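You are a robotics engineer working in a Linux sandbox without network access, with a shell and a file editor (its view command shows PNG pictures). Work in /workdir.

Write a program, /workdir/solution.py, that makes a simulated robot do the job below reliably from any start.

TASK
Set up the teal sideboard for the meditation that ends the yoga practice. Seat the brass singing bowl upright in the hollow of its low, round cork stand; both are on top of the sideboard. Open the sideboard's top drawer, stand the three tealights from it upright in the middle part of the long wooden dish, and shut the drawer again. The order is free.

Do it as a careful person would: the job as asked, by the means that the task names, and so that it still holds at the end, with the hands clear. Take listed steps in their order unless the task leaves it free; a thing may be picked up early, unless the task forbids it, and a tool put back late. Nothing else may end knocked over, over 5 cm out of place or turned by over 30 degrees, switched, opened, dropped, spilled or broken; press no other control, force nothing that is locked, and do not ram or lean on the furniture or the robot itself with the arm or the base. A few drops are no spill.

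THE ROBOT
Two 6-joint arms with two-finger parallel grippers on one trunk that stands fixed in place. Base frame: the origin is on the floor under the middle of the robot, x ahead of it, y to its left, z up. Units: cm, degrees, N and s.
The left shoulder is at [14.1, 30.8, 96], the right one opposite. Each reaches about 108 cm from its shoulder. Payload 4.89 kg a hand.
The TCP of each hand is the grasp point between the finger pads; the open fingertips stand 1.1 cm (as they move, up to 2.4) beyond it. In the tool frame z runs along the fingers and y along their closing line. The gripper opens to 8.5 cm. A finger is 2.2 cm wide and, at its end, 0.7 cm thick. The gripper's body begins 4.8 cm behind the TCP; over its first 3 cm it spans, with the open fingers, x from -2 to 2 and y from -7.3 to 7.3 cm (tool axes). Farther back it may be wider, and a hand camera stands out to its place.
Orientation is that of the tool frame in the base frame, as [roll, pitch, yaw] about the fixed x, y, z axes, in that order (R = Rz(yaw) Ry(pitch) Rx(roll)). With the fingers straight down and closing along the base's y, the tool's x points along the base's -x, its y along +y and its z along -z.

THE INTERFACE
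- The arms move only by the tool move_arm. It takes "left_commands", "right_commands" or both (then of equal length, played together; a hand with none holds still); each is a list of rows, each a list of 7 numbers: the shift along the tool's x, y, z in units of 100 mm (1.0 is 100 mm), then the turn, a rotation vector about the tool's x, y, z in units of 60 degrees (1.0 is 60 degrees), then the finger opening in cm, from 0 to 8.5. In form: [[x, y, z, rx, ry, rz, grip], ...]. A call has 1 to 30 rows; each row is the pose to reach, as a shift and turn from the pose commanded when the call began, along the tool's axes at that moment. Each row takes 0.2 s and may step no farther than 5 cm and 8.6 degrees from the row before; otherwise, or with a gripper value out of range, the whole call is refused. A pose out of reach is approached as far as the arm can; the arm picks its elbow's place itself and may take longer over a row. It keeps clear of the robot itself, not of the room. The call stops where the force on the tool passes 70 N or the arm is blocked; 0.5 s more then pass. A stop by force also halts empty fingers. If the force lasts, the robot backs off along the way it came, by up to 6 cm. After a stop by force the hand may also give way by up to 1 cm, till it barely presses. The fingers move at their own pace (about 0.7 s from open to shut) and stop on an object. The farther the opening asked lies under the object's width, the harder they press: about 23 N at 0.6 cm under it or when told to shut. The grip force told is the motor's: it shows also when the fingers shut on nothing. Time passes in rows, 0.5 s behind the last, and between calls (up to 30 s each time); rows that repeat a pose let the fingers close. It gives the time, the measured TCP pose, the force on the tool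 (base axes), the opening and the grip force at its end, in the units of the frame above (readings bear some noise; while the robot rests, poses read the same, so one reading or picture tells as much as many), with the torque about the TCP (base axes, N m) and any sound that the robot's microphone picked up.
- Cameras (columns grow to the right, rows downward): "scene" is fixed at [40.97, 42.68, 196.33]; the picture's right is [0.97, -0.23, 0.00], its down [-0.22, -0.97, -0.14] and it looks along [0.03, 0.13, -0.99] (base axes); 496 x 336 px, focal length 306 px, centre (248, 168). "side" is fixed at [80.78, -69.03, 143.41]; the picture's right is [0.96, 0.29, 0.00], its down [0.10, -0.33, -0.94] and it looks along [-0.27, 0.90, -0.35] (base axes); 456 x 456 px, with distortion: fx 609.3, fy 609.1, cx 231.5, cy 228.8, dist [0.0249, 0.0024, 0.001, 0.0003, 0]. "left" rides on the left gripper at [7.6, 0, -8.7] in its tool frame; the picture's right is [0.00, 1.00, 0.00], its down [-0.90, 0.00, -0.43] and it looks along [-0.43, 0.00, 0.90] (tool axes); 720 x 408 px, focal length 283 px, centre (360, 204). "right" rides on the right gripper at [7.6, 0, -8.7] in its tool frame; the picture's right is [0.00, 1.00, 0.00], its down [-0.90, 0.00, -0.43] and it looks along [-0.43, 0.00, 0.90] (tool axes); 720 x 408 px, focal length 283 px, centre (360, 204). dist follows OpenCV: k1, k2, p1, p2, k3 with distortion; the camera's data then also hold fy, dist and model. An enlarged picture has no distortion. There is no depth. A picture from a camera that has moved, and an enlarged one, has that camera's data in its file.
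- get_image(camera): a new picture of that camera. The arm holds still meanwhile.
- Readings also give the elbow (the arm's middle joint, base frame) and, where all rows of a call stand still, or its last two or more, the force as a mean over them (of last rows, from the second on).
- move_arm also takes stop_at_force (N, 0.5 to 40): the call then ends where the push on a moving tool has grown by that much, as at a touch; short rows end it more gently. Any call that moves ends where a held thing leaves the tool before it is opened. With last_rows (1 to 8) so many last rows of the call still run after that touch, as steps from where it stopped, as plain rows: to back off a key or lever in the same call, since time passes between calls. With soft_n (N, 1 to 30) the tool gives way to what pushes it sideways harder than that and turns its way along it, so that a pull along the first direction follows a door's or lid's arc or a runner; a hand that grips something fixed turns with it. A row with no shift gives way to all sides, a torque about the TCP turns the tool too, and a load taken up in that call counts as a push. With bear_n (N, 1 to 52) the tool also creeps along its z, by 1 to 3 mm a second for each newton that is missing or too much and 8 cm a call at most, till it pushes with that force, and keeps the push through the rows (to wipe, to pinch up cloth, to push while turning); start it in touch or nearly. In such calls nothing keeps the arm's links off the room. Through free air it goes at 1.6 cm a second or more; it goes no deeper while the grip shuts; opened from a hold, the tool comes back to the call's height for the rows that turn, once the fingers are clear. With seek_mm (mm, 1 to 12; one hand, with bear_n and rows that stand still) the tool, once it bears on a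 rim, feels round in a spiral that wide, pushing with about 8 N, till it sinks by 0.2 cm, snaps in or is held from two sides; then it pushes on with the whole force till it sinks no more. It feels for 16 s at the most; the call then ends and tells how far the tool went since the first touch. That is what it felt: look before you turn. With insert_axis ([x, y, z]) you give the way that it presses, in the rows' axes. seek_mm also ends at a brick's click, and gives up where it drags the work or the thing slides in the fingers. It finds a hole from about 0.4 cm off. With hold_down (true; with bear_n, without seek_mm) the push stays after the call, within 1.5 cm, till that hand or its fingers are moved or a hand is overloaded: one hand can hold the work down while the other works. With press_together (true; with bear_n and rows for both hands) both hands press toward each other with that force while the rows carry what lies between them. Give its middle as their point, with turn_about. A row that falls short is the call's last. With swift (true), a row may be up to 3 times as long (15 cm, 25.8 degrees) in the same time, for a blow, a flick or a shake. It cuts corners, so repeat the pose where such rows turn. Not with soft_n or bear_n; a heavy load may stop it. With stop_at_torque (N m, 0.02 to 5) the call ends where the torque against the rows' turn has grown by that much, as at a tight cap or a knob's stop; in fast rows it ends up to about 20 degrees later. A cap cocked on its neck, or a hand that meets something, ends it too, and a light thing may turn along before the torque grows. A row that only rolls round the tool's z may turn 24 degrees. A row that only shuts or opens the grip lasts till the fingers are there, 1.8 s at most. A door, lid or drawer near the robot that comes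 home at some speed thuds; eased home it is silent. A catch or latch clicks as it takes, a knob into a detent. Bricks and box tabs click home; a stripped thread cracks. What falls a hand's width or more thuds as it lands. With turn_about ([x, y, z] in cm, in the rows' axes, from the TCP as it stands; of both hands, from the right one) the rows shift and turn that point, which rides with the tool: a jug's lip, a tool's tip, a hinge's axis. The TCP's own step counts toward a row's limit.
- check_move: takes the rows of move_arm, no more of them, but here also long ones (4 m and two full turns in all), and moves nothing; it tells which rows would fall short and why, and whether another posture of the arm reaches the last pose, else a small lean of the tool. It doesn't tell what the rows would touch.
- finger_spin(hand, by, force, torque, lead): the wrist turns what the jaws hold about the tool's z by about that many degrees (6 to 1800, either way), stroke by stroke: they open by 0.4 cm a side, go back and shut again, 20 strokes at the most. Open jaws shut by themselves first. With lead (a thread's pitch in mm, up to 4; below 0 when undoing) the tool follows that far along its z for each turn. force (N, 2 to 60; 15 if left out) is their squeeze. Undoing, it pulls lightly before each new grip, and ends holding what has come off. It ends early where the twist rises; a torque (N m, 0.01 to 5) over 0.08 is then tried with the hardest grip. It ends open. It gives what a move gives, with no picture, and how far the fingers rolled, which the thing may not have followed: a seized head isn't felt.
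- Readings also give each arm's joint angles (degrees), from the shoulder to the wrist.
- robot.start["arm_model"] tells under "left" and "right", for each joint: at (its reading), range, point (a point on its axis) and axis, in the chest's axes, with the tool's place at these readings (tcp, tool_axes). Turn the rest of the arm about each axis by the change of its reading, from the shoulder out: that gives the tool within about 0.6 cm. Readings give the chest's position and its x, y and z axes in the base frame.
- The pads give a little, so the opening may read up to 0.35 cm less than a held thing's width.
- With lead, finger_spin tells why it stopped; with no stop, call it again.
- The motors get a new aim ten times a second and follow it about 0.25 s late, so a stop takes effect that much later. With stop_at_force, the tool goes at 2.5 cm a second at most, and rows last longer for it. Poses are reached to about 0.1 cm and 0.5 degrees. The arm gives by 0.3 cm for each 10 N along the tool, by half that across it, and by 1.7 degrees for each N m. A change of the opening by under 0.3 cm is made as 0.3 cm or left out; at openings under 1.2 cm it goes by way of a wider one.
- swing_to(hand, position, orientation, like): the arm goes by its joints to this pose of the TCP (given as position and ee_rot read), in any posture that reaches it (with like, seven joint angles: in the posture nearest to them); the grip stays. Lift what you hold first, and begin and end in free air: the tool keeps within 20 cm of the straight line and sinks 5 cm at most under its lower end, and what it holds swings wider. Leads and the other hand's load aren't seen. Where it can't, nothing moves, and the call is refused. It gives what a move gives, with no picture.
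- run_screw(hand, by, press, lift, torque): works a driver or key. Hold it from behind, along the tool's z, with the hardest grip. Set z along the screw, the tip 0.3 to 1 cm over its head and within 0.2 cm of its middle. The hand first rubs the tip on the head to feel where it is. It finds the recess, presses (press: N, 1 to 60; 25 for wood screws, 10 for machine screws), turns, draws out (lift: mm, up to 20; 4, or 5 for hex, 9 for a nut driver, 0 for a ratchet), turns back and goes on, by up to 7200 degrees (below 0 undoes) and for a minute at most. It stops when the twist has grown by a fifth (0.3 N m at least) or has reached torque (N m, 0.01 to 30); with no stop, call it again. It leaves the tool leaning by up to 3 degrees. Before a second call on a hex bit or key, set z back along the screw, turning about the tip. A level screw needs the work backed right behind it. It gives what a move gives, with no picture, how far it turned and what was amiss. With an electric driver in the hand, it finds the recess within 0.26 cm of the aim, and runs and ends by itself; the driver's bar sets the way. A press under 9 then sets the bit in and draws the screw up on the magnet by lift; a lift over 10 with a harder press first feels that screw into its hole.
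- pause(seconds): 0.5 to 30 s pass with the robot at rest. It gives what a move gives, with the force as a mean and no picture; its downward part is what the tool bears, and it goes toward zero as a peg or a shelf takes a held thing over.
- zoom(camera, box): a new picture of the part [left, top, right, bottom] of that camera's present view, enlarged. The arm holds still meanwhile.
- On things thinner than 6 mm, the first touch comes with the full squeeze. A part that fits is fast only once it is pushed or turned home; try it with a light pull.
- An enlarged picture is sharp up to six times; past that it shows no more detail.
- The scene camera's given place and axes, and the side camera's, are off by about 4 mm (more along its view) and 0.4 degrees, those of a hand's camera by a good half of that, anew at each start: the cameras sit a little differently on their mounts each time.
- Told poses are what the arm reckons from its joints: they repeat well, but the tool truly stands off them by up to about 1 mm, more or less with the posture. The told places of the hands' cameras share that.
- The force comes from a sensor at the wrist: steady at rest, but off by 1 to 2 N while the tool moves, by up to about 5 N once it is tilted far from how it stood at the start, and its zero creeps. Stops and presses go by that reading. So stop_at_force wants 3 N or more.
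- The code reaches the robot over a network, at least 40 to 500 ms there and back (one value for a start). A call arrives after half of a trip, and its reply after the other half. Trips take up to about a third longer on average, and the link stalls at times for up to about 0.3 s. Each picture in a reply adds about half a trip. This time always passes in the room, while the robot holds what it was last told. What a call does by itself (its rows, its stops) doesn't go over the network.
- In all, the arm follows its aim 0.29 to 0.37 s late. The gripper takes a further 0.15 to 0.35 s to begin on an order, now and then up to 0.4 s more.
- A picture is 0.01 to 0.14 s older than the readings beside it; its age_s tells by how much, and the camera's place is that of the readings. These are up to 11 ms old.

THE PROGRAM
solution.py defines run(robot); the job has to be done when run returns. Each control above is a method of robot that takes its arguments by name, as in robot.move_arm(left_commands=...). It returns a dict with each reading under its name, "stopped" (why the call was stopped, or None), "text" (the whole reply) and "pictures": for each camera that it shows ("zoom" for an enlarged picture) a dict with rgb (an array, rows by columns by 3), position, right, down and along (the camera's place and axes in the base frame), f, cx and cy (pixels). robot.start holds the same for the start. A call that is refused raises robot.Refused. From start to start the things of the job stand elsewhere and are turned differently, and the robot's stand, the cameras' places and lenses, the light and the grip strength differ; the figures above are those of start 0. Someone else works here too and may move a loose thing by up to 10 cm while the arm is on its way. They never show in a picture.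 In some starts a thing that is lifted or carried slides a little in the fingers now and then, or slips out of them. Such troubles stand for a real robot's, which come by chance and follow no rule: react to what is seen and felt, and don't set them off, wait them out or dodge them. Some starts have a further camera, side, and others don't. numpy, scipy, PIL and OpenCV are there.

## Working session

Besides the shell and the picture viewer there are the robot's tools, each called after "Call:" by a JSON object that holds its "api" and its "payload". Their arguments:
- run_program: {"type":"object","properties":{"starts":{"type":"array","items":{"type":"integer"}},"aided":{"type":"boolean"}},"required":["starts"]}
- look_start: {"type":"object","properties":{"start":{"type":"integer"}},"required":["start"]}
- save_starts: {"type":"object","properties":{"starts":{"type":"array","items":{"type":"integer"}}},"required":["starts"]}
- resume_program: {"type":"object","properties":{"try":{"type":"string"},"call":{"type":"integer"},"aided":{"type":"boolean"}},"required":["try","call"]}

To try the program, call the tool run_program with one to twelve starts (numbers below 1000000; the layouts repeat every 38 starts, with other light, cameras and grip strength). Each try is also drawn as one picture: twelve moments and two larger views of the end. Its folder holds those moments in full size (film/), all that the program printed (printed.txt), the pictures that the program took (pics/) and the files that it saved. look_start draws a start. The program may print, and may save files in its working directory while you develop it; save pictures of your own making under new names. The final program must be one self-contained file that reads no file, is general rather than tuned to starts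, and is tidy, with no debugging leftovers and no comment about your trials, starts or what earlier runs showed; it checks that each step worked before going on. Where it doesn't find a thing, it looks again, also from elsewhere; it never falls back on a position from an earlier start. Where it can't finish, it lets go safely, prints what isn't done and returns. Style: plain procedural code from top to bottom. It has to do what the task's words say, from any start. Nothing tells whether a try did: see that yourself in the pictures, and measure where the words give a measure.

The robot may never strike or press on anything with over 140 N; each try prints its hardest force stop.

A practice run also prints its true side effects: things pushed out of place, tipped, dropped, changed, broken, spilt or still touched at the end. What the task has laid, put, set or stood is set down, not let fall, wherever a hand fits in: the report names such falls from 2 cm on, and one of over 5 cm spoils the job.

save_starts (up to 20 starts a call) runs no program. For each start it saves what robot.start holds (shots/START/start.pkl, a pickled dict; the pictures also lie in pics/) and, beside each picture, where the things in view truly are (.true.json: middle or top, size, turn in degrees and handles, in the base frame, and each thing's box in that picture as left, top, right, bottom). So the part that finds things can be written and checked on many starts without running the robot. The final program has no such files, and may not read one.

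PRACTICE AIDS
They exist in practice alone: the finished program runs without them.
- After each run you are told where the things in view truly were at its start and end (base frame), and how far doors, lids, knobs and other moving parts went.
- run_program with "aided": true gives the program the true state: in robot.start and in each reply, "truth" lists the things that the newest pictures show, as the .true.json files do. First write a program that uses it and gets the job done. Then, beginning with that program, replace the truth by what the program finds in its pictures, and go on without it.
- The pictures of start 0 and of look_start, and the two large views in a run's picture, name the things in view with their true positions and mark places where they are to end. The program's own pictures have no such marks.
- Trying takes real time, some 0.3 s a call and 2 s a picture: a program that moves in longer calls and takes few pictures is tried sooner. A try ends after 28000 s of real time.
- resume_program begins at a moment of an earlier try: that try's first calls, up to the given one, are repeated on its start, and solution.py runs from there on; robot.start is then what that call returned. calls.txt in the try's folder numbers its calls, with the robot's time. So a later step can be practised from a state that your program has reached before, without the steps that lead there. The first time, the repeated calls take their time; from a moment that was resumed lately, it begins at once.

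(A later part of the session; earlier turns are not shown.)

```bash
cd /workdir; sed -n 271,500p src/e_task.py; cat src/x_log.py; cat tools/build.sh
```

```text
# ---------------------------------------------------------------- the bowl

def rim_pose(bowl, heading, tilt):
    """The grasp of the bowl's wall, given the state of its rim."""
    axes = tool_axes(pose_at(bowl[:3], heading, tilt))
    return pose_at(placed(BOWL_WALL_RADIUS * axes[:, 1] - 1.7 * UP, bowl) - 0.53 * axes[:, 2], heading, tilt)


def seat_of(job):
    """The state of the seated bowl's rim."""
    return np.array([*job["stand"][:2], SEAT_Z + BOWL_HEIGHT, 0, 0, 0])


def beside_stand(job):
    """The state of the bowl's rim at a place from which the hand's camera sees all of the stand."""
    return at_height(shifted(seat_of(job), 16 * toward(job["yaw"] + 100)), TOP_Z + BOWL_HEIGHT)


def bowl_lift(job):
    """The bowl is carried just over the stand's rim, and higher only where the dish is in its way."""
    path = np.vstack([np.linspace(end, beside_stand(job), 12)[:, :3] for end in (job["bowl"], seat_of(job))])
    return 3.3 if distances(path * [1, 1, 0], [dish_block(job["dish"])]).min() > BOWL_RADIUS - 1 else 6.5


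def far_stance(job, hand, poses_at, opening, blocks):
    """A heading and tilt that lean the hand away from the mirror and suit all of a step's poses."""
    points = hand_points(opening)
    for turn, tilt in sorted(product(range(-50, 51, 5), range(-20, -46, -5)), key=lambda s: abs(s[0]) / 2 + abs(s[1] + 30)):
        heading = job["yaw"] + 145 + turn
        poses = poses_at(heading, tilt)
        if passable(job, hand, poses) and all(clearance(pose, points, blocks) > 1.0 for pose in poses):
            return heading, tilt
    raise Setback("the place is out of reach")


def stand_shift(job):
    return -max(depth_of(job, job["stand"]) - FREE_DEPTH + 0.25, 0) * toward(job["yaw"])


def stand_poses(job, heading, tilt):
    """From where the hand sees the stand, where it touches it, and where it leaves it."""
    touch = touch_pose(job["stand"][:3] - toward(job["yaw"]), heading, tilt)
    return [pose_at(at_height(job["stand"][:3] + 8 * toward(heading), CROSSING_Z), heading, tilt),
            touch, at_height(touch, CROSSING_Z), shifted(touch, stand_shift(job))]


def ready_stand(robot, job, hand):
    """The mirror's frame hangs too low for the seated bowl, so a stand close under it is drawn out a little."""
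    for _ in range(5):
        stance = far_stance(job, hand, lambda heading, tilt: stand_poses(job, heading, tilt), 0.0,
                            furniture_blocks(job) + dish_blocks(job["dish"]) + bowl_blocks(job))
        travel(robot, job, hand, stand_poses(job, *stance)[0], 8.5)
        confirm(robot, job, hand, "stand", 4.0)
        if depth_of(job, job["stand"]) < FREE_DEPTH + 0.1:
            return
        drag(robot, job, hand, stand_poses(job, *stance)[1], stand_shift(job))
        job["stand"] = shifted(job["stand"], stand_shift(job))
    raise Setback("the stand stays under the mirror's frame")


def bowl_tilt(job):
    return np.hypot(*job["bowl"][4:])


def take_bowl(robot, job, hand):
    """Pinches the bowl's wall and draws it from under the mirror's frame. Gives the way from the TCP to the middle of its rim."""
    job["bowl"][4:] = 0
    heading, tilt = far_stance(job, hand, lambda heading, tilt: [rim_pose(shifted(rim, lift * UP), heading, tilt)
                                                                 for rim in (job["bowl"], seat_of(job)) for lift in (0, 7)],
                               BOWL_OPENING, furniture_blocks(job) + dish_blocks(job["dish"]))
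    travel(robot, job, hand, shifted(rim_pose(job["bowl"], heading, tilt), 9 * UP), BOWL_OPENING)
    for height, tolerance in ((4.5, 3.0), (0.0, 1.0)):
        confirm(robot, job, hand, "bowl", tolerance)
        job["bowl"][4:] *= bowl_tilt(job) > UPRIGHT
        rim, pose = job["bowl"], rim_pose(job["bowl"], heading, tilt)
        move(robot, job, hand, at_height(pose, where(job, hand)[2]))
        if not move(robot, job, hand, shifted(pose, height * UP), pace=0.4, stop_at_force=4):
            raise Setback("the hand met something on its way to the bowl")
    seen = find_on_top(look(robot, job, hand), job, "bowl")
    if seen is None or gap(seen, rim) > 0.8:
        raise Setback("the bowl is not between the fingers")
    if grip(robot, job, hand, 0.0) < BOWL_HELD:
        raise Setback("the fingers missed the bowl")
    job["held"], job["back"] = "bowl", pose
    way = depth_of(job, rim) - (FREE_DEPTH - 1.0)
    if way > 0 and gap(rim, job["stand"]) > STAND_RADIUS:
        move(robot, job, hand, shifted(pose, 0.3 * UP))
        job["back"] = shifted(pose, -way * toward(job["yaw"]))
        move(robot, job, hand, shifted(job["back"], 0.3 * UP), pace=0.5, stop_at_force=8)
    return rotation_of(rim).inv().apply(rim[:3] - pose[:3])


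def carry_bowl(robot, job, hand, goal):
    if not move(robot, job, hand, goal, pace=0.8, stop_at_force=12):
        raise Setback("the bowl met something on its way" if holding(job, hand) else "the bowl has left the fingers")


def bowl_in_hand(view, job, pose, to_rim):
    """The bowl sags about the pinch. Gives the state of its rim, and its turn since it stood upright."""
    shape = shape_of("bowl") + to_rim
    guesses = [np.array([*pose[:3], 0, *tips]) for tips in ((0, 0), job["bowl"][4:])]
    fits = [fit_outline(view, brassy(view), [shape], guess, [0.1, 0.1, 0.2, 6, 3, 3], 25, 0.12) for guess in guesses]
    pinch, _, share = max(fits, key=lambda fit: fit[2])
    pinch = pinch if share > 0.5 else guesses[0]
    return np.array([*placed(to_rim, pinch), 0, *pinch[4:]]), rotation_of(pinch).as_rotvec(degrees=True)


def lower_into_stand(robot, job, hand, goal):
    """Lowers the bowl until the stand bears its weight; the hollow centres the two on each other."""
    if not move(robot, job, hand, shifted(goal, 2.0 * UP), pace=0.3, stop_at_force=5):
        raise Setback("the bowl does not come down in the stand")
    hanging = job["now"][hand + "_ft_force"][2]
    set_down(robot, job, hand, goal[2] - 0.8)
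    while job["now"][hand + "_ft_force"][2] < hanging + BOWL_WEIGHT + 1.5:
        pose = where(job, hand)
        if pose[2] < goal[2] - 2.0 or not holding(job, hand):
            raise Setback("the stand does not take the bowl's weight")
        move(robot, job, hand, shifted(pose, -0.25 * UP))


def seat_bowl(robot, job):
    hand = work_with(robot, job, nearest_hand(job, job["bowl"], job["stand"]))
    view = overview(robot, job, hand, OVERVIEW_SIDES[0])
    for name in ("dish", "bowl"):
        locate(robot, job, hand, name, view)
    if gap(job["bowl"], job["stand"]) > BOWL_RADIUS + STAND_RADIUS - 3:
        ready_stand(robot, job, hand)
    to_rim = take_bowl(robot, job, hand)
    aside, lift = shifted(job["back"] * [0, 0, 0, 1, 1, 1], beside_stand(job)[:3] - to_rim), bowl_lift(job)
    carry_bowl(robot, job, hand, at_height(where(job, hand), aside[2] + lift))
    carry_bowl(robot, job, hand, shifted(aside, lift * UP))
    job["back"], view = aside, look(robot, job, hand)
    job["bowl"], sag = bowl_in_hand(view, job, where(job, hand), to_rim)
    stand = find_on_top(view, job, "stand")
    if stand is None:
        raise Setback("the stand is not where it was")
    if gap(stand, job["stand"]) > 0.6:
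        job["stand"] = stand
    if depth_of(job, job["stand"]) > FREE_DEPTH + 0.45:
        raise Setback("the stand is too close to the mirror's frame")
    seat = seat_of(job)
    middle, seat_middle = (placed(-BOWL_HEIGHT / 2 * UP, rim) for rim in (job["bowl"], seat))
    goal = shifted(turned(where(job, hand), -sag * (bowl_tilt(job) > UPRIGHT - 1), middle), seat_middle - middle)
    goal = turned(goal, lean_for(job, hand, shifted(goal, 2 * UP), 0.2), seat_middle)
    carry_bowl(robot, job, hand, shifted(goal, (lift - 0.7) * UP - 1.5 * toward(job["yaw"])))
    lower_into_stand(robot, job, hand, goal)
    release(robot, job, hand)
    rise(robot, job, hand, goal[2] + 9)
    job["bowl"] = seat
    confirm(robot, job, hand, "bowl", 1.5)
    if abs(job["bowl"][2] - seat[2]) > 0.5 or bowl_tilt(job) > UPRIGHT:
        raise Setback("the bowl does not sit upright in the hollow")
    job["seated"] = True


# ---------------------------------------------------------------- the whole job

def let_go(robot, job):
    """Puts back what the working hand holds, opens it and takes it clear."""
    hand = job["hand"]
    if holding(job, hand):
        try:
            height = CARRY_Z if job["held"] == "light" else max(where(job, hand)[2], job["back"][2] + 3.3)
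            if gap(where(job, hand), job["back"]) > 0.5:
                travel(robot, job, hand, at_height(job["back"], height), height=height)
        except (Setback, robot.Refused):
            pass
        set_down(robot, job, hand, min(where(job, hand)[2], job["back"][2] + 2) - 3.5)
    release(robot, job, hand)


def attempt(robot, job, step, tries):
    for _ in range(tries):
        try:
            step(robot, job)
            return True
        except (Setback, robot.Refused) as trouble:
            print(f"Setback: {trouble}.")
        try:
            let_go(robot, job)
        except (Setback, robot.Refused) as trouble:
            print(f"Setback: {trouble}.")
    return False


def inspect(robot, job):
    """A last look over the top, to see that the tealights and the bowl are still where they were put."""
    hand = work_with(robot, job, nearest_hand(job, job["dish"], job["stand"]))
    locate(robot, job, hand, "bowl", overview(robot, job, hand, OVERVIEW_SIDES[0]))
    job["seated"] = job["seated"] and gap(job["bowl"], job["stand"]) < 3.0
    look_into_dish(robot, job, hand, 3)


def retire(robot, job):
    for hand in (job["hand"], *HANDS):
        rest(robot, job, hand)


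def left_undone(job):
    parts = {f"{lights_stood(job)} of the 3 tealights stand in the dish's middle part": lights_stood(job) >= 3,
             "the top drawer is not shut": job["opened"] <= 0.5,
             "the singing bowl is not seated in its stand": job["seated"]}
    return [words for words, done in parts.items() if not done]


def run(robot):
    job = {"now": robot.start, "arms": {hand: arm_measures(robot.start, hand) for hand in HANDS}, "opening": dict.fromkeys(HANDS, 8.5),
           "hand": "left", "held": None, "opened": 0.0, "in dish": [], "tried": None, "seated": False}
    job["mounts"] = {hand: mount_error(view_of(robot.start["pictures"][hand]), where(job, hand)) for hand in HANDS}
    found = attempt(robot, job, survey, 2) and attempt(robot, job, locate_knob, 2)
    for _ in range(2):
        if found and left_undone(job):
            if lights_stood(job) < 3 and attempt(robot, job, open_drawer, 3):
                attempt(robot, job, stand_lights, 6)
            if job["opened"] > 0.5:
                attempt(robot, job, shut_drawer, 3)
            if not job["seated"]:
                attempt(robot, job, seat_bowl, 5)
            attempt(robot, job, inspect, 2)
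    attempt(robot, job, retire, 2)
    for words in left_undone(job):
        print(f"Not done: {words}.")

# ================= development logging
import pickle, builtins, inspect as _inspect
LOG = []
TRACE = open("trace.txt", "w")
CALLS = [0]
TRUTH = [[]]
def note(*a):
    builtins.print(*a, file=TRACE, flush=True)
def print(*a):
    note("##", *a)
    builtins.print(*a)
def r2(a): return np.round(a, 2).tolist()
_send = send
def send(robot, job, hand, rows, **options):
    ok = _send(robot, job, hand, rows, **options)
    n = job["now"]; CALLS[0] += 1
    p = where(job, hand)
    uv = (round(float(depth_of(job, p)), 2), round(float(side_of(job, p)), 2)) if "knob" in job else ""
    note(CALLS[0], "t", n["t"], hand[0], len(rows), r2(p), "uv", uv, "F", n[hand + "_ft_force"], "w", n[hand + "_width"], options, n["stopped"] or "", *[l for l in n["text"].split("\n") if "reach" in l or "sound" in l.lower() or "heard" in l])
    return ok
class Spy:
    def __init__(self, robot): self.robot = robot
    def get_image(self, camera):
        self.reply = self.robot.get_image(camera=camera)
        return self.reply
_look = look
def look(robot, job, hand):
    spy = Spy(robot); view = _look(spy, job, hand); CALLS[0] += 1
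    TRUTH[0] = spy.reply.get("truth", [])
    tag = "/".join(f.function for f in _inspect.stack()[1:3])
    LOG.append(pickle.loads(pickle.dumps(dict(tag=tag, camera=hand, truth=TRUTH[0], t=spy.reply.get("t"), call=CALLS[0],
               now={k: v for k, v in job["now"].items() if k not in ("pictures", "truth", "arm_model")}, job={k: v for k, v in job.items() if k != "now"}))))
    pickle.dump(LOG, open("log.pkl", "wb"))
    note(CALLS[0], "look", tag)
    return view
def named(name): return [t for t in TRUTH[0] if t["name"] == name]
_find_on_top, _find_knob, _find_lights, _find_front = find_on_top, find_knob, find_lights, find_front
def find_on_top(view, job, name):
    s = _find_on_top(view, job, name); t = named({"dish": "long dish", "stand": "bowl ring", "bowl": "singing bowl"}[name])
    err = ""
    if s is not None and t:
        e = s[:2] - (t[0]["centre"] if name == "bowl" else t[0]["top"])[:2]
        err = r2([e @ toward(s[3])[:2], e @ toward(s[3] + 90)[:2], wrapped(2 * (s[3] - t[0]["yaw"])) / 2]) if name == "dish" else r2(e)
        if name == "bowl": err = (err, t[0]["centre"][2], t[0]["tilt"])
    note("   F", name, None if s is None else r2(s), "ERR", err)
    return s
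def find_knob(view, job, *a):
    s = _find_knob(view, job, *a); t = named("top drawer of the sideboard")
    note("   F knob", None if s is None else r2(s), "ERR", r2(s - t[0]["handles"][0]) if t and s is not None else "")
    return s
def find_lights(view, *a):
    S = _find_lights(view, *a); L = [np.array(t["centre"]) for t in named("tealight")]
    note("   F lights", [r2(s) for s in S], "ERR", [r2((s - min(L, key=lambda l: gap(l, s)))[:2]) for s in S] if L else "", "true", [(t["centre"], t["tilt"]) for t in named("tealight")])
    return S
def find_front(view):
    r = _find_front(view); note("   F front", round(float(r[0]), 3), r2(r[1]), r[2]); return r
#!/bin/sh
# build.sh [extra files]: concatenates the sources
cd /workdir/src; cat a_head.py b_geom.py c1_see.py c2_find.py d_motion.py d2_look.py e_task.py "$@" > ../solution.py
```

```bash
cd /workdir; cut -c1-330 runs/026_start89/trace.txt | head -90; cat runs/026_start89/printed.txt | head -40
```

```text
   F front 0.158 [58.9, -19.5, 80.0] 0.0
1 t 5.9 r 11 [48.84, -66.95, 125.02, -0.0, 0.1, -0.1] uv (-10.06, -47.45) F [0.3, -0.2, 0.2] w 8.53 {} 
2 t 10.4 l 19 [58.88, 0.48, 129.98, 0.1, 17.8, 0.3] uv (-0.02, 19.98) F [-0.4, 0.0, -0.1] w 8.53 {} 
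3 look overview/survey
   F front 0.128 [58.9, -20.3, 80.0] 0.0
   F dish [69.78, -6.18, 95.55, -86.37, 0.0, 0.0] ERR [-0.21, 0.1, -0.37]
   F bowl [88.99, 20.99, 99.17, 0.0, -0.82, 4.7] ERR ([-0.01, 0.29], 94.7, 0)
   F stand [90.17, 1.4, 92.5, 0.0, 0.0, 0.0] ERR [0.37, 0.3]
4 t 17.8 l 13 [38.93, -20.37, 104.05, -0.3, 35.3, -0.2] uv (-19.97, -0.07) F [-0.7, 0.8, 0.2] w 8.53 {} 
5 look locate_knob/attempt
   F knob [59.21, -19.83, 80.0] ERR [0.01, 0.17, 0.0]
6 t 20.2 l 7 [53.8, -19.74, 103.99, 0.4, 37.8, -0.2] uv (-5.41, 0.09) F [-0.9, 0.3, -0.2] w 6.03 {} 
7 t 23.2 l 11 [53.78, -19.8, 86.29, -0.1, 37.9, -0.1] uv (-5.43, 0.03) F [-0.7, 0.1, 0.1] w 6.03 {} 
8 look locate_knob/attempt
   F knob [59.08, -19.96, 80.0] ERR [-0.12, 0.04, 0.0]
9 t 24.9 l 4 [56.13, -19.99, 83.18, -0.1, 38.3, 0.1] uv (-2.95, -0.03) F [-0.9, 0.2, 0.0] w 6.03 {} 
10 t 28.0 l 12 [58.6, -19.92, 80.02, -0.1, 37.8, -0.0] uv (-0.48, 0.04) F [-1.1, 0.0, 0.0] w 6.03 {'stop_at_force': 6} 
11 t 30.5 l 2 [58.56, -19.98, 80.01, -0.1, 37.9, -0.3] uv (-0.52, -0.02) F [-0.2, -3.9, 2.0] w 3.69 {} 
12 t 40.2 l 22 [36.19, -20.01, 80.02, 0.4, 37.7, -0.3] uv (-22.89, -0.05) F [2.7, 1.7, 0.9] w 3.69 {'stop_at_force': 20, 'soft_n': 4} 
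13 t 44.9 l 20 [34.74, -20.02, 80.01, 0.1, 37.6, -0.1] uv (-24.34, -0.06) F [2.5, 4.2, 0.1] w 3.69 {'stop_at_force': 8} 
14 t 46.7 l 21 [34.71, -20.02, 80.01, 0.2, 37.6, -0.0] uv (-24.37, -0.06) F [1.4, 5.1, 0.3] w 3.69 {'stop_at_force': 8}  left hand out of reach, approached as far as the arm can: row 5 (row 5: the arm would meet the other arm; short by 0.4 cm and 0.0 degrees)
## Setback: the left arm does not reach.
15 t 48.6 l 2 [34.7, -20.02, 80.01, 0.2, 37.6, -0.0] uv (-24.38, -0.06) F [-0.5, 0.6, -0.3] w 4.73 {} 
16 t 49.9 l 5 [34.7, -20.12, 80.79, 0.2, 37.6, -0.0] uv (-24.38, -0.16) F [-0.9, 0.8, -0.2] w 4.73 {}  left hand out of reach, approached as far as the arm can: row 3 (row 3: the arm would meet the other arm; short by 0.6 cm and 0.0 degrees)
## Setback: the left arm does not reach.
17 t 50.8 l 13 [34.7, -20.12, 80.79, 0.2, 37.6, -0.0] uv (-24.38, -0.16) F [-1.1, 0.9, -0.2] w 4.73 {}  left hand out of reach, approached as far as the arm can: row 1 (row 1: the arm would meet the other arm; short by 0.6 cm and 0.0 degrees)
## Setback: the left arm does not reach.
18 t 52.5 l 5 [34.71, -20.1, 82.75, 0.2, 37.6, -0.0] uv (-24.37, -0.14) F [-1.0, 0.6, -0.2] w 4.73 {} 
19 t 55.6 l 12 [34.67, -20.12, 104.01, 0.2, 37.5, 0.0] uv (-24.41, -0.16) F [-0.9, 0.6, -0.5] w 4.73 {} 
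20 t 57.9 l 8 [53.67, -20.07, 104.08, -0.4, 37.9, 0.2] uv (-5.41, -0.11) F [-1.1, -0.3, -0.3] w 6.01 {} 
21 t 60.8 l 11 [53.7, -20.02, 86.25, -0.3, 38.0, 0.1] uv (-5.38, -0.06) F [-0.9, 0.6, -0.2] w 6.01 {} 
22 look look_at_knob/slide_drawer
   F knob None ERR 
23 t 62.5 l 4 [56.15, -19.91, 83.17, 0.5, 38.0, -0.5] uv (-2.93, 0.05) F [-0.8, 0.3, -0.1] w 6.01 {} 
24 t 65.4 l 11 [58.55, -19.96, 80.03, 0.1, 38.4, 0.2] uv (-0.53, -0.0) F [-0.8, 0.6, 0.2] w 6.01 {'stop_at_force': 6} 
25 t 67.5 l 2 [58.53, -19.97, 80.02, 0.1, 38.4, 0.2] uv (-0.55, -0.01) F [-1.0, 0.4, 0.1] w 0.0 {} 
26 t 69.4 l 2 [58.54, -19.97, 80.03, 0.1, 38.4, 0.2] uv (-0.54, -0.01) F [-1.0, 0.4, -0.2] w 5.95 {} 
27 t 71.7 l 8 [53.62, -19.98, 86.32, 0.1, 38.5, 0.2] uv (-5.46, -0.02) F [-0.3, 0.4, -0.5] w 5.95 {} 
28 look look_at_knob/slide_drawer
   F knob None ERR 
## Setback: the drawer stands 0.0 cm open.
29 t 73.6 l 5 [53.63, -19.96, 88.27, 0.1, 38.4, 0.2] uv (-5.45, -0.0) F [-1.3, 0.8, -0.6] w 5.95 {} 
30 t 76.3 l 10 [53.66, -19.94, 104.04, 0.1, 38.4, 0.2] uv (-5.42, 0.02) F [-1.0, 0.5, -0.6] w 5.95 {} 
31 t 79.4 l 12 [59.24, 0.01, 130.0, -0.4, 18.1, 0.0] uv (0.16, 19.97) F [-0.6, 0.3, -0.1] w 8.53 {} 
32 look overview/seat_bowl
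   F dish [69.8, -6.18, 95.55, -86.32, 0.0, 0.0] ERR [-0.21, 0.12, -0.32]
   F bowl [88.83, 21.06, 99.37, 0.0, -3.58, 1.92] ERR ([-0.17, 0.36], 94.7, 0)
33 t 81.4 l 5 [55.1, 0.01, 130.0, -0.4, 17.8, -0.0] uv (-3.98, 19.97) F [-0.5, 0.3, -0.1] w 8.53 {} 
34 t 85.3 l 16 [55.06, 2.92, 117.01, 72.5, -6.2, -0.1] uv (-4.02, 22.88) F [-0.3, -0.4, 0.1] w 8.53 {} 
35 t 89.2 l 16 [55.05, 6.02, 104.0, 145.3, -30.0, -0.1] uv (-4.03, 25.98) F [-1.6, 0.6, 0.2] w 8.53 {} 
36 t 92.1 l 11 [83.68, 5.89, 103.92, 144.6, -29.9, -0.3] uv (24.6, 25.85) F [-1.4, 0.4, 0.2] w 8.53 {} 
37 look confirm/ready_stand
   F stand [89.73, 1.11, 92.5, 0.0, 0.0, 0.0] ERR [-0.07, 0.01]
38 t 94.1 l 5 [88.46, 1.26, 103.93, 144.8, -30.0, 0.2] uv (29.38, 21.22) F [-1.2, 0.3, 0.6] w 0.0 {} 
39 t 98.2 l 17 [88.52, 1.25, 96.16, 145.3, -30.1, 0.2] uv (29.44, 21.21) F [-0.9, 0.5, 0.5] w 0.0 {'stop_at_force': 4} 
40 t 101.0 l 12 [88.52, 1.25, 95.12, 145.3, -30.1, 0.2] uv (29.44, 21.21) F [-1.2, 0.4, 1.3] w 0.0 {'stop_at_force': 3.5} stopped in row 11 (left hand): the force on the tool changed by as much as was asked; the commanded pose now lies on the row's line, as far along as the tool got
41 t 102.5 l 4 [88.51, 1.25, 95.11, 145.3, -30.1, 0.2] uv (29.43, 21.21) F [-0.9, 0.1, 3.0] w 0.0 {} 
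42 t 105.0 l 9 [85.6, 1.24, 95.07, 145.3, -30.1, 0.1] uv (26.52, 21.2) F [0.5, 0.7, 3.2] w 0.0 {'stop_at_force': 12} 
43 t 106.9 l 6 [85.53, 1.23, 97.97, 145.3, -30.1, 0.2] uv (26.45, 21.19) F [-1.1, 0.3, 0.0] w 0.0 {} 
44 t 108.8 l 6 [85.58, 1.25, 104.01, 145.3, -30.1, 0.2] uv (26.5, 21.21) F [-1.0, 0.6, 0.0] w 0.0 {} 
45 t 110.5 l 5 [80.19, 5.7, 104.0, 145.2, -29.9, 0.0] uv (21.11, 25.66) F [-1.2, 0.3, 0.4] w 8.53 {} 
46 look confirm/ready_stand
   F stand [87.02, 1.03, 92.5, 0.0, 0.0, 0.0] ERR [-0.08, 0.03]
47 t 112.7 l 6 [83.98, 15.59, 107.13, 139.9, -30.0, -0.1] uv (24.9, 35.55) F [-1.4, 0.2, 0.3] w 3.56 {} 
48 look confirm/take_bowl
   F bowl [89.02, 20.69, 98.57, 0.0, 0.09, 1.57] ERR ([0.02, -0.01], 94.7, 0)
49 t 114.4 l 4 [84.1, 15.29, 107.13, 139.9, -30.0, -0.1] uv (25.02, 35.25) F [-1.4, 0.7, -0.1] w 3.56 {} 
50 t 118.1 l 15 [84.15, 15.3, 101.82, 139.9, -30.0, -0.1] uv (25.07, 35.26) F [-1.4, 0.6, 0.1] w 3.56 {'stop_at_force': 4} 
51 look confirm/take_bowl
   F bowl [88.99, 20.68, 98.37, 0.0, 1.82, -0.12] ERR ([-0.01, -0.02], 94.7, 0)
52 t 119.8 l 4 [84.16, 15.18, 101.82, 139.9, -30.0, -0.1] uv (25.08, 35.14) F [-1.4, 0.6, 0.0] w 3.56 {} 
53 t 123.1 l 13 [83.99, 15.3, 97.17, 139.9, -30.0, -0.1] uv (24.91, 35.26) F [-1.4, 0.5, 0.8] w 3.56 {'stop_at_force': 4} 
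54 look take_bowl/seat_bowl
   F bowl [88.97, 20.73, 98.26, 0.0, 1.1, -2.12] ERR ([-0.03, 0.03], 94.7, 0)
55 t 125.2 l 2 [84.03, 15.28, 97.2, 140.0, -29.9, 0.5] uv (24.95, 35.24) F [1.1, 0.2, 1.8] w 0.83 {} 
56 t 126.8 l 4 [84.1, 15.22, 97.26, 140.2, -29.9, 0.1] uv (25.02, 35.18) F [-0.2, 0.7, -3.1] w 0.83 {} 
57 t 128.9 l 7 [81.17, 15.2, 97.44, 140.1, -30.0, -0.1] uv (22.09, 35.16) F [-0.1, 0.2, -2.2] w 0.81 {'stop_at_force': 8} 
58 t 130.9 l 6 [81.13, 15.28, 100.81, 140.3, -30.1, -0.1] uv (22.05, 35.24) F [-1.2, 0.9, -6.0] w 0.81 {'stop_at_force': 12} 
59 t 133.3 l 7 [79.31, 11.37, 100.8, 139.9, -30.2, 0.0] uv (20.23, 31.33) F [-0.9, 0.5, -5.5] w 0.65 {'stop_at_force': 12} 
60 look seat_bowl/attempt
   F stand [87.12, 0.86, 92.5, 0.0, 0.0, 0.0] ERR [0.02, -0.14]
61 t 140.7 l 22 [81.17, -4.64, 101.19, 139.9, -30.1, 0.0] uv (22.09, 15.32) F [-0.9, 0.8, -6.0] w 0.65 {'stop_at_force': 12} 
62 t 142.8 l 7 [82.75, -4.63, 100.65, 139.9, -30.1, 0.0] uv (23.67, 15.33) F [-1.3, 0.6, -5.9] w 0.65 {'stop_at_force': 5} 
63 t 147.0 l 20 [82.74, -4.68, 98.61, 139.9, -30.1, -0.1] uv (23.66, 15.28) F [-1.8, 0.7, -5.0] w 0.65 {'stop_at_force': 3.5} stopped in row 18 (left hand): the force on the tool changed by as much as was asked; the commanded pose now lies on the row's line, as far along as the tool got
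64 t 148.5 l 4 [82.71, -4.67, 98.58, 139.7, -30.2, -0.5] uv (23.63, 15.29) F [-2.0, 0.7, -1.7] w 0.65 {} 
65 t 150.1 l 4 [82.68, -4.68, 98.44, 139.3, -30.3, -1.1] uv (23.6, 15.28) F [-1.9, -0.9, 3.4] w 0.65 {} 
66 t 152.4 l 2 [82.68, -4.69, 98.43, 139.2, -30.3, -1.4] uv (23.6, 15.27) F [-0.9, 0.5, 0.7] w 3.48 {} 
67 t 154.1 l 5 [82.75, -4.67, 100.14, 139.7, -30.2, -0.4] uv (23.67, 15.29) F [-1.3, 0.8, 0.0] w 3.48 {} 
68 t 155.8 l 5 [82.73, -4.63, 104.03, 139.7, -30.2, -0.4] uv (23.65, 15.33) F [-1.3, 1.0, -0.2] w 3.48 {} 
69 t 157.6 l 5 [82.81, -4.64, 107.71, 139.7, -30.2, -0.4] uv (23.73, 15.32) F [-1.2, 0.8, 0.2] w 3.48 {} 
Setback: the left arm does not reach.
Setback: the left arm does not reach.
Setback: the left arm does not reach.
Setback: the drawer stands 0.0 cm open.
Setback: the drawer stands 0.0 cm open.
Setback: the drawer stands 0.0 cm open.
Setback: the drawer stands 0.0 cm open.
Not done: 0 of the 3 tealights stand in the dish's middle part.
```

```bash
cd /workdir; grep -n "stand\|##" runs/026_start88/trace.txt | cut -c1-250 | head -70; python3 tools/summ.py runs/026_start93 runs/026_start95 runs/026_start96; grep -c -i thud runs/026_*/trace.txt
```

```text
8:   F stand [97.14, 3.15, 92.5, 0.0, 0.0, 0.0] ERR [0.64, 0.15]
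29:21 look loose_lights/stand_one_light
44:33 look lower_into_dish/stand_one_light
48:36 look lower_into_dish/stand_one_light
54:41 look look_into_dish/stand_one_light
60:45 look loose_lights/stand_one_light
75:57 look lower_into_dish/stand_one_light
79:60 look lower_into_dish/stand_one_light
85:65 look look_into_dish/stand_one_light
89:67 look loose_lights/stand_one_light
106:81 look lower_into_dish/stand_one_light
111:85 look lower_into_dish/stand_one_light
117:90 look look_into_dish/stand_one_light
144:111 look confirm/ready_stand
145:   F stand None ERR 
151:   F stand [97.13, 3.21, 92.5, 0.0, 0.0, 0.0] ERR [0.63, 0.21]
152:## Setback: the stand is not where it was.
161:123 look confirm/ready_stand
162:   F stand None ERR 
168:   F stand [97.11, 3.2, 92.5, 0.0, 0.0, 0.0] ERR [0.61, 0.2]
169:## Setback: the stand is not where it was.
179:136 look confirm/ready_stand
180:   F stand None ERR 
186:   F stand [97.14, 3.17, 92.5, 0.0, 0.0, 0.0] ERR [0.64, 0.17]
187:## Setback: the stand is not where it was.
196:148 look confirm/ready_stand
197:   F stand None ERR 
203:   F stand [97.12, 3.15, 92.5, 0.0, 0.0, 0.0] ERR [0.62, 0.15]
204:## Setback: the stand is not where it was.
214:161 look confirm/ready_stand
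215:   F stand None ERR 
221:   F stand [97.1, 3.18, 92.5, 0.0, 0.0, 0.0] ERR [0.6, 0.18]
222:## Setback: the stand is not where it was.
242:181 look confirm/ready_stand
243:   F stand None ERR 
249:   F stand [97.11, 3.19, 92.5, 0.0, 0.0, 0.0] ERR [0.61, 0.19]
250:## Setback: the stand is not where it was.
260:194 look confirm/ready_stand
261:   F stand None ERR 
267:   F stand [97.12, 3.18, 92.5, 0.0, 0.0, 0.0] ERR [0.62, 0.18]
268:## Setback: the stand is not where it was.
277:206 look confirm/ready_stand
278:   F stand None ERR 
284:   F stand [97.09, 3.15, 92.5, 0.0, 0.0, 0.0] ERR [0.59, 0.15]
285:## Setback: the stand is not where it was.
295:219 look confirm/ready_stand
296:   F stand None ERR 
302:   F stand [97.15, 3.19, 92.5, 0.0, 0.0, 0.0] ERR [0.65, 0.19]
303:## Setback: the stand is not where it was.
312:231 look confirm/ready_stand
313:   F stand None ERR 
319:   F stand [97.12, 3.16, 92.5, 0.0, 0.0, 0.0] ERR [0.62, 0.16]
320:## Setback: the stand is not where it was.
332:## Not done: the singing bowl is not seated in its stand.
026_start93 bowl [0.1 0. ] 95.9 7 seen [[99.7, 0.2, -6.4]] lights [(6.1, 0.1, 0), (-5.8, 0.0, 0), (0.1, -0.0, 0)] drags 2 from [[12, 9], [12, 0], [11, -10]]
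026_start95 bowl [0. 0.] 95.6 1 seen [[99.8, -1.8, 2.4]] lights [(-0.3, 0.0, 0), (5.9, -0.1, 0), (-6.1, -0.2, 0)] drags 1 from [[13, 6], [10, 0], [13, -11]]
026_start96 bowl [0.1 0. ] 95.7 2 seen [[100.0, -2.2, 1.5]] lights [(-6.2, 0.0, 0), (-0.4, -0.3, 0), (5.9, -0.1, 0)] drags 4 from [[12, 9], [8, 1], [12, -11]]
runs/026_start76/trace.txt:0
runs/026_start87/trace.txt:0
runs/026_start88/trace.txt:0
runs/026_start89/trace.txt:0
runs/026_start90/trace.txt:0
runs/026_start91/trace.txt:0
runs/026_start92/trace.txt:0
runs/026_start93/trace.txt:0
runs/026_start95/trace.txt:0
runs/026_start96/trace.txt:0
runs/026_start97/trace.txt:0
runs/026_start98/trace.txt:0
```

```bash
cd /workdir; tail -62 runs/026_start93/trace.txt | cut -c1-260; cat tools/runlog.py; ls runs/026_start88/pics | head -80 | tr '\n' ' '
```

```text
119 look look_at_knob/slide_drawer
   F knob [69.02, -9.94, 80.0] ERR [-0.18, 0.06, 0.0]
120 t 332.9 l 11 [63.66, -9.76, 104.02, -2.8, 38.1, 1.0] uv (-5.31, 0.19) F [-0.5, -0.4, -1.0] w 6.05 {} 
121 t 336.2 l 12 [68.89, 10.19, 129.98, 0.4, 18.0, -0.0] uv (-0.07, 20.14) F [-0.7, -0.2, -1.1] w 8.53 {} 
122 look overview/seat_bowl
   F dish [82.93, 0.71, 95.55, -89.9, 0.0, 0.0] ERR [-0.21, -0.27, 0.1]
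   F bowl [87.15, 30.68, 99.43, 0.0, -1.54, -3.68] ERR ([-0.55, -0.12], 94.7, 0)
123 t 340.8 l 16 [66.94, 14.84, 116.97, 74.9, -6.1, -0.2] uv (-2.01, 24.79) F [-0.4, 0.0, 1.0] w 8.53 {} 
124 t 344.9 l 16 [64.93, 19.68, 104.01, 150.1, -29.7, 0.2] uv (-4.02, 29.63) F [-0.5, -0.5, 0.3] w 8.53 {} 
125 t 347.9 l 10 [92.64, 19.78, 104.0, 149.9, -29.8, 0.1] uv (23.69, 29.72) F [-1.0, -0.1, -0.5] w 8.53 {} 
126 look confirm/ready_stand
   F stand [99.22, 15.39, 92.5, 0.0, 0.0, 0.0] ERR [-0.18, -0.01]
127 t 350.5 l 5 [97.95, 15.53, 104.09, 150.3, -30.4, -0.2] uv (29.0, 25.47) F [-0.2, -0.2, 0.1] w 0.0 {} 
128 t 354.8 l 17 [98.04, 15.51, 96.12, 150.1, -29.9, 0.2] uv (29.09, 25.45) F [0.4, -0.1, 0.2] w 0.0 {'stop_at_force': 4} 
129 t 357.9 l 12 [98.04, 15.53, 95.07, 150.1, -29.9, 0.2] uv (29.09, 25.47) F [0.6, -0.9, 0.9] w 0.0 {'stop_at_force': 3.5} stopped in row 12 (left hand): the force on the tool changed by as much as was asked; the commanded pose now lies on the row's line, as 
130 t 359.7 l 4 [98.03, 15.54, 95.07, 150.1, -30.0, 0.2] uv (29.08, 25.48) F [0.6, -0.7, 2.7] w 0.0 {} 
131 t 362.2 l 8 [95.53, 15.56, 95.05, 150.1, -30.0, 0.1] uv (26.58, 25.5) F [1.8, 0.6, 4.0] w 0.0 {'stop_at_force': 12} 
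132 t 364.3 l 6 [95.43, 15.54, 97.95, 150.1, -29.9, 0.2] uv (26.48, 25.48) F [-0.7, -0.2, -0.9] w 0.0 {} 
133 t 366.4 l 6 [95.46, 15.55, 103.94, 150.1, -29.9, 0.2] uv (26.51, 25.49) F [-0.3, 0.0, -0.5] w 0.0 {} 
134 t 368.3 l 5 [89.66, 19.37, 104.09, 150.0, -30.2, -0.1] uv (20.71, 29.31) F [-0.1, -0.3, -0.2] w 8.53 {} 
135 look confirm/ready_stand
   F stand [96.82, 15.42, 92.5, 0.0, 0.0, 0.0] ERR [-0.18, 0.02]
136 t 371.1 l 6 [82.78, 24.82, 107.19, 145.1, -30.1, -0.2] uv (13.83, 34.76) F [0.0, -0.4, -0.3] w 3.48 {} 
137 look confirm/take_bowl
   F bowl [87.65, 30.79, 98.59, 0.0, 0.56, -1.07] ERR ([-0.05, -0.01], 94.7, 0)
138 t 373.2 l 4 [83.26, 25.0, 107.19, 144.9, -29.5, 0.1] uv (14.31, 34.94) F [-0.7, 0.0, -0.1] w 3.48 {} 
139 t 377.1 l 15 [83.29, 24.94, 101.86, 144.9, -30.0, 0.3] uv (14.34, 34.88) F [-0.2, 0.0, 0.7] w 3.48 {'stop_at_force': 4} 
140 look confirm/take_bowl
   F bowl [87.71, 30.8, 98.56, 0.0, 1.05, -0.09] ERR ([0.01, 0.0], 94.7, 0)
141 t 379.2 l 4 [83.28, 24.93, 101.86, 145.2, -30.2, -0.3] uv (14.33, 34.87) F [-0.5, -0.1, -0.2] w 3.48 {} 
142 t 382.8 l 13 [83.35, 24.98, 97.28, 145.0, -30.1, 0.2] uv (14.4, 34.92) F [-0.3, -0.2, 0.0] w 3.48 {'stop_at_force': 4} 
143 look take_bowl/seat_bowl
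   F bowl [87.64, 30.84, 98.53, 0.0, -0.38, -1.45] ERR ([-0.06, 0.04], 94.7, 0)
144 t 385.1 l 2 [83.37, 24.97, 97.33, 144.5, -30.0, -0.3] uv (14.42, 34.91) F [1.2, -0.3, 1.9] w 0.73 {} 
145 t 387.4 l 6 [83.33, 25.0, 100.69, 145.0, -29.9, 0.1] uv (14.38, 34.94) F [-0.5, -0.2, -6.4] w 0.68 {'stop_at_force': 12} 
146 t 391.0 l 9 [89.61, 25.35, 100.73, 145.0, -30.0, 0.1] uv (20.66, 35.29) F [-0.1, -0.5, -6.3] w 0.68 {'stop_at_force': 12} 
147 look seat_bowl/attempt
   F stand [96.94, 15.22, 92.5, 0.0, 0.0, 0.0] ERR [-0.06, -0.18]
148 t 398.8 l 22 [91.68, 9.36, 101.29, 145.0, -30.1, -0.1] uv (22.72, 19.3) F [0.0, -0.3, -6.6] w 0.57 {'stop_at_force': 12} 
149 t 401.1 l 7 [93.22, 9.4, 100.67, 145.0, -30.1, -0.1] uv (24.26, 19.34) F [-0.4, 0.4, -6.4] w 0.57 {'stop_at_force': 5} 
150 t 404.4 l 20 [93.16, 9.32, 99.26, 145.1, -29.7, 0.0] uv (24.2, 19.26) F [-0.6, -0.2, -5.8] w 0.57 {'stop_at_force': 3.5} stopped in row 13 (left hand): the force on the tool changed by as much as was asked; the commanded pose now lies on the row's line, as
151 t 406.2 l 4 [93.16, 9.3, 99.17, 145.0, -29.8, -0.3] uv (24.2, 19.24) F [-1.8, 0.0, -3.7] w 0.51 {} 
152 t 407.9 l 4 [93.15, 9.33, 98.95, 144.8, -30.0, -0.7] uv (24.19, 19.27) F [-2.0, -0.4, -1.1] w 0.51 {} 
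153 t 409.6 l 4 [93.15, 9.36, 98.78, 144.8, -29.9, -0.7] uv (24.19, 19.3) F [-3.1, -0.6, -0.8] w 0.51 {} 
154 t 411.3 l 4 [93.09, 9.33, 98.53, 144.7, -29.8, -0.8] uv (24.13, 19.27) F [-1.5, -1.5, 1.5] w 0.51 {} 
155 t 413.0 l 4 [93.13, 9.33, 98.45, 144.6, -29.8, -0.9] uv (24.17, 19.27) F [-1.9, -2.2, 4.4] w 0.51 {} 
156 t 415.8 l 2 [93.12, 9.38, 98.53, 144.7, -29.7, -1.1] uv (24.16, 19.32) F [-0.1, -0.2, -0.3] w 3.48 {} 
157 t 417.8 l 5 [93.26, 9.37, 100.08, 144.9, -29.9, 0.2] uv (24.3, 19.31) F [-0.4, -0.3, -0.6] w 3.48 {} 
158 t 419.7 l 5 [93.24, 9.41, 103.96, 144.9, -29.9, 0.2] uv (24.28, 19.35) F [0.1, 0.2, -0.6] w 3.48 {} 
159 t 421.6 l 5 [93.24, 9.41, 107.66, 144.9, -29.9, 0.2] uv (24.28, 19.35) F [-0.3, 0.0, -0.5] w 3.48 {} 
160 look confirm/seat_bowl
   F bowl [96.98, 15.34, 99.65, 0.0, 0.18, -6.36] ERR ([-0.52, 0.04], 95.9, 7)
161 t 425.1 l 11 [64.96, 9.24, 107.61, 144.9, -29.9, 0.1] uv (-4.0, 19.19) F [0.1, 0.3, -0.2] w 3.48 {} 
162 t 429.2 l 16 [66.91, 9.68, 118.79, 72.5, -6.0, 0.0] uv (-2.05, 19.63) F [-0.1, 1.0, -0.5] w 8.53 {} 
163 t 433.4 l 16 [69.03, 10.06, 130.03, 0.0, 17.9, -0.1] uv (0.07, 20.01) F [-0.4, 0.1, -0.7] w 8.53 {} 
164 look overview/inspect
   F bowl [97.55, 15.54, 99.16, 0.0, -0.99, -4.75] ERR ([0.05, 0.24], 95.9, 7)
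165 look look_into_dish/inspect
   F dish [82.97, 0.82, 95.55, -90.42, 0.0, 0.0] ERR [-0.32, -0.23, -0.42]
   F lights [[83.17, -5.49, 92.95], [83.02, 0.39, 92.95], [83.08, 6.3, 92.95]] ERR [[-0.13, 0.11], [-0.18, -0.01], [-0.12, -0.0]] true [([83.3, -5.6, 92.1], 0), ([83.2, 6.3, 92.1], 0), ([83.2, 0.4, 92.1], 0)]
166 t 436.4 l 5 [64.93, 10.06, 130.01, 0.0, 17.9, -0.1] uv (-4.03, 20.01) F [0.1, 0.6, -1.1] w 8.53 {} 
167 t 440.9 l 18 [48.86, 66.97, 125.12, 0.1, 0.3, 0.2] uv (-20.06, 76.93) F [0.0, 0.6, -0.4] w 8.53 {} 
import pickle,glob,json,cv2,numpy as np
def entries(run):
    """log entries of a run, each with its picture"""
    L=pickle.load(open(run+'/log.pkl','rb'))
    files=[f for f in sorted(glob.glob(run+'/pics/*.png')) if not f.split('/')[-1].startswith('000_') and ('scene' not in f or any(e['camera']=='scene' for e in L))]
    assert len(files)>=len(L),(len(files),len(L))
    for e,f in zip(L,files):
        assert f.endswith(e['camera']+'.png'),(f,e['camera'])
        e['file']=f
    return L
def picture(e):
    c=json.load(open(e['file'][:-4]+'.json'))
    p={k:np.array(c[k],float) for k in('position','right','down','along')}
    p.update({k:c[k] for k in('f','cx','cy')}); p['rgb']=cv2.imread(e['file'])[...,::-1].copy(); p['truth']=e['truth']
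    return p
if __name__=='__main__':
    import sys
    for e in entries(sys.argv[1]):
        if len(sys.argv)==2 or e['tag'] in sys.argv[2:]: print(e['file'] if len(sys.argv)>2 else (e['tag'],e['file']))
000_left.json 000_left.png 000_right.json 000_right.png 000_scene.json 000_scene.png 000_side.json 000_side.png 001_scene.json 001_scene.png 005_left.json 005_left.png 008_left.json 008_left.png 012_left.json 012_left.png 024_left.json 024_left.png 030_right.json 030_right.png 036_right.json 036_right.png 039_right.json 039_right.png 047_right.json 047_right.png 051_right.json 051_right.png 058_right.json 058_right.png 063_right.json 063_right.png 068_right.json 068_right.png 072_right.json 072_right.png 078_right.json 078_right.png 082_right.json 082_right.png 088_right.json 088_right.png 090_right.json 090_right.png 097_right.json 097_right.png 100_right.json 100_right.png 108_right.json 108_right.png 112_right.json 112_right.png 118_right.json 118_right.png 124_left.json 124_left.png 135_left.json 135_left.png 138_left.json 138_left.png 143_left.json 143_left.png 149_left.json 149_left.png 152_left.json 152_left.png 157_left.json 157_left.png 162_left.json 162_left.png 166_left.json 166_left.png 171_left.json 171_left.png 177_left.json 177_left.png 180_left.json 180_left.png 185_left.json 185_left.png 
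```

```bash
cd /workdir; sed -n 128,152p runs/026_start88/trace.txt | cut -c1-220; cat tools/t_shape.py; cat tools/summ.py
```

```text
98 t 253.8 l 2 [44.82, -14.94, 79.93, 0.2, 38.0, -0.1] uv (-24.68, -0.02) F [-0.1, 0.6, -0.4] w 3.67 {} 
99 t 263.8 l 22 [67.41, -14.86, 79.97, -0.7, 38.2, -0.7] uv (-2.09, 0.03) F [-3.6, 2.7, -0.4] w 3.67 {'stop_at_force': 20, 'soft_n': 4} 
100 t 268.7 l 20 [68.88, -14.87, 79.96, -0.7, 38.3, -1.1] uv (-0.62, 0.02) F [-3.9, 2.6, -0.1] w 3.67 {'stop_at_force': 8} 
101 t 270.4 l 21 [68.89, -14.87, 79.95, -0.6, 38.2, -1.2] uv (-0.61, 0.02) F [-3.7, 1.9, -0.1] w 3.67 {'stop_at_force': 8} stopped in row 5 (left hand): the force on the tool changed by as much as was asked; the commande
102 t 272.5 l 2 [68.89, -14.86, 79.95, -0.6, 38.3, -1.2] uv (-0.61, 0.03) F [-0.6, -0.4, -1.0] w 6.05 {} 
103 t 275.0 l 8 [63.96, -14.71, 86.21, -0.6, 38.3, -1.2] uv (-5.54, 0.18) F [-0.6, -0.7, -1.1] w 6.05 {} 
104 look look_at_knob/slide_drawer
   F knob [69.5, -14.9, 80.0] ERR [0.3, 0.1, 0.0]
105 t 278.4 l 11 [63.98, -14.74, 103.96, -0.6, 38.2, -1.2] uv (-5.52, 0.15) F [-0.4, -0.1, -1.3] w 6.05 {} 
106 t 281.7 l 12 [69.46, 5.04, 130.06, -0.1, 18.2, -0.0] uv (-0.01, 19.92) F [0.0, -0.2, -0.4] w 8.51 {} 
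107 look overview/seat_bowl
   F dish [83.16, -4.45, 95.55, -89.25, 0.0, 0.0] ERR [-0.05, -0.04, 0.75]
   F bowl [99.2, 22.94, 98.73, 0.0, -1.45, 3.36] ERR ([0.4, 0.44], 94.7, 0)
108 t 286.3 l 16 [67.48, 6.41, 117.07, 72.5, -5.8, 0.3] uv (-1.99, 21.3) F [-0.3, 0.3, 0.4] w 8.51 {} 
109 t 290.4 l 16 [65.5, 7.7, 103.97, 145.2, -30.2, 0.0] uv (-3.97, 22.59) F [-0.4, -0.4, 0.3] w 8.51 {} 
110 t 293.2 l 10 [90.58, 7.67, 103.98, 145.1, -30.0, 0.1] uv (21.11, 22.52) F [-0.6, -0.5, 0.1] w 8.51 {} 
111 look confirm/ready_stand
   F stand None ERR 
112 t 296.8 l 10 [65.51, 7.66, 103.98, 145.2, -30.0, -0.0] uv (-3.96, 22.55) F [0.0, -0.4, 0.1] w 8.51 {} 
113 t 300.9 l 16 [65.45, 6.39, 116.98, 72.4, -6.1, 0.1] uv (-4.02, 21.28) F [-0.4, 0.0, -0.1] w 8.51 {} 
114 t 305.0 l 16 [65.44, 5.09, 130.02, 0.2, 17.9, -0.1] uv (-4.03, 19.98) F [-0.1, 0.0, -0.4] w 8.51 {} 
115 t 306.9 l 5 [69.51, 5.08, 130.02, 0.1, 18.3, 0.2] uv (0.04, 19.96) F [-0.5, 0.2, -0.3] w 8.51 {} 
116 look overview/locate
   F stand [97.13, 3.21, 92.5, 0.0, 0.0, 0.0] ERR [0.63, 0.21]
## Setback: the stand is not where it was.
import sys; sys.path.insert(0,'/workdir/tools')
exec(''.join(open('/workdir/src/'+f).read() for f in ('a_head.py','b_geom.py','c1_see.py','c2_find.py','d_motion.py')))
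import os; CONTRAST=float(os.environ.get('C',0.15))
from runlog import *
from shots import shot
import glob
def views(run):
    cam=lambda h:(lambda c:{**c,'rgb':cv2.imread(run+'/pics/000_%s.png'%h)[...,::-1].copy()})(json.load(open(run+'/pics/000_%s.json'%h)))
    E=entries(run)
    if 'mounts' in E[0]['job']: M=E[0]['job']['mounts']
    else:
        d,*_=shot(int(run.split('start')[1])); M={h:mount_error(view_of(d['pictures'][h]),where({'now':d},h)) for h in HANDS}
    for e in E:
        p=picture(e); v=view_of(p); v['rgb']=p['rgb']
        if e['camera'] in HANDS:
            pose=where(e,e['camera']); v['warmth']-=M[e['camera']][1]; v['position']=v['position']+tool_axes(pose)@M[e['camera']][0]; v=without_gripper(v,pose,e['now'][e['camera']+'_width'])
        yield e,v
def tr(e,name): return [t for t in e['truth'] if t['name']==name]
def true_frame(run):
    d,T,k,u,v=shot(int(run.split('start')[1])%38); return dict(knob=k,yaw=bearing(u)),u,v
"""summ.py runs...: final truth figures and setbacks of aided runs"""
import sys,pickle,re,numpy as np
for run in sys.argv[1:]:
    L=pickle.load(open(run+'/log.pkl','rb')); tr=open(run+'/trace.txt').read()
    last={}
    for e in L:
        for t in e['truth']: last[t['name']]=t
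    b,s,d=last.get('singing bowl'),last.get('bowl ring'),last.get('long dish')
    ls=[t for t in L[-1]['truth'] if t['name']=='tealight']
    a=np.radians(d['yaw']); ax=np.array([[np.cos(a),np.sin(a)],[-np.sin(a),np.cos(a)]])
    seat=re.findall(r'look confirm/seat_bowl\n   F bowl \[(.*?)\]',tr)
    first=re.search(r'look loose_lights.*\n   F lights.*true (.*)',tr); job=[e for e in L if e['tag'].startswith('loose')][0]['job']; y=np.radians(job['yaw'])
    print(run.split('/')[-1],'bowl',np.round(np.array(b['centre'][:2])-s['top'][:2],1),b['centre'][2],b['tilt'],'seen',[[round(float(x),1) for x in np.array(q.split(','))[[2,4,5]]] for q in seat],
      'lights',[(*np.round(ax@(np.array(t['centre'][:2])-d['top'][:2]),1).tolist(),t['tilt']) for t in ls],'drags',len(re.findall(r"w 0.0 \{'stop_at_force': 12\}",tr)),
      'from',[np.round(np.array([[np.cos(y),np.sin(y)],[-np.sin(y),np.cos(y)]])@(np.array(c[:2])-job['knob'][:2])+[24,0]).astype(int).tolist() for c,_ in eval(first.group(1))])
```

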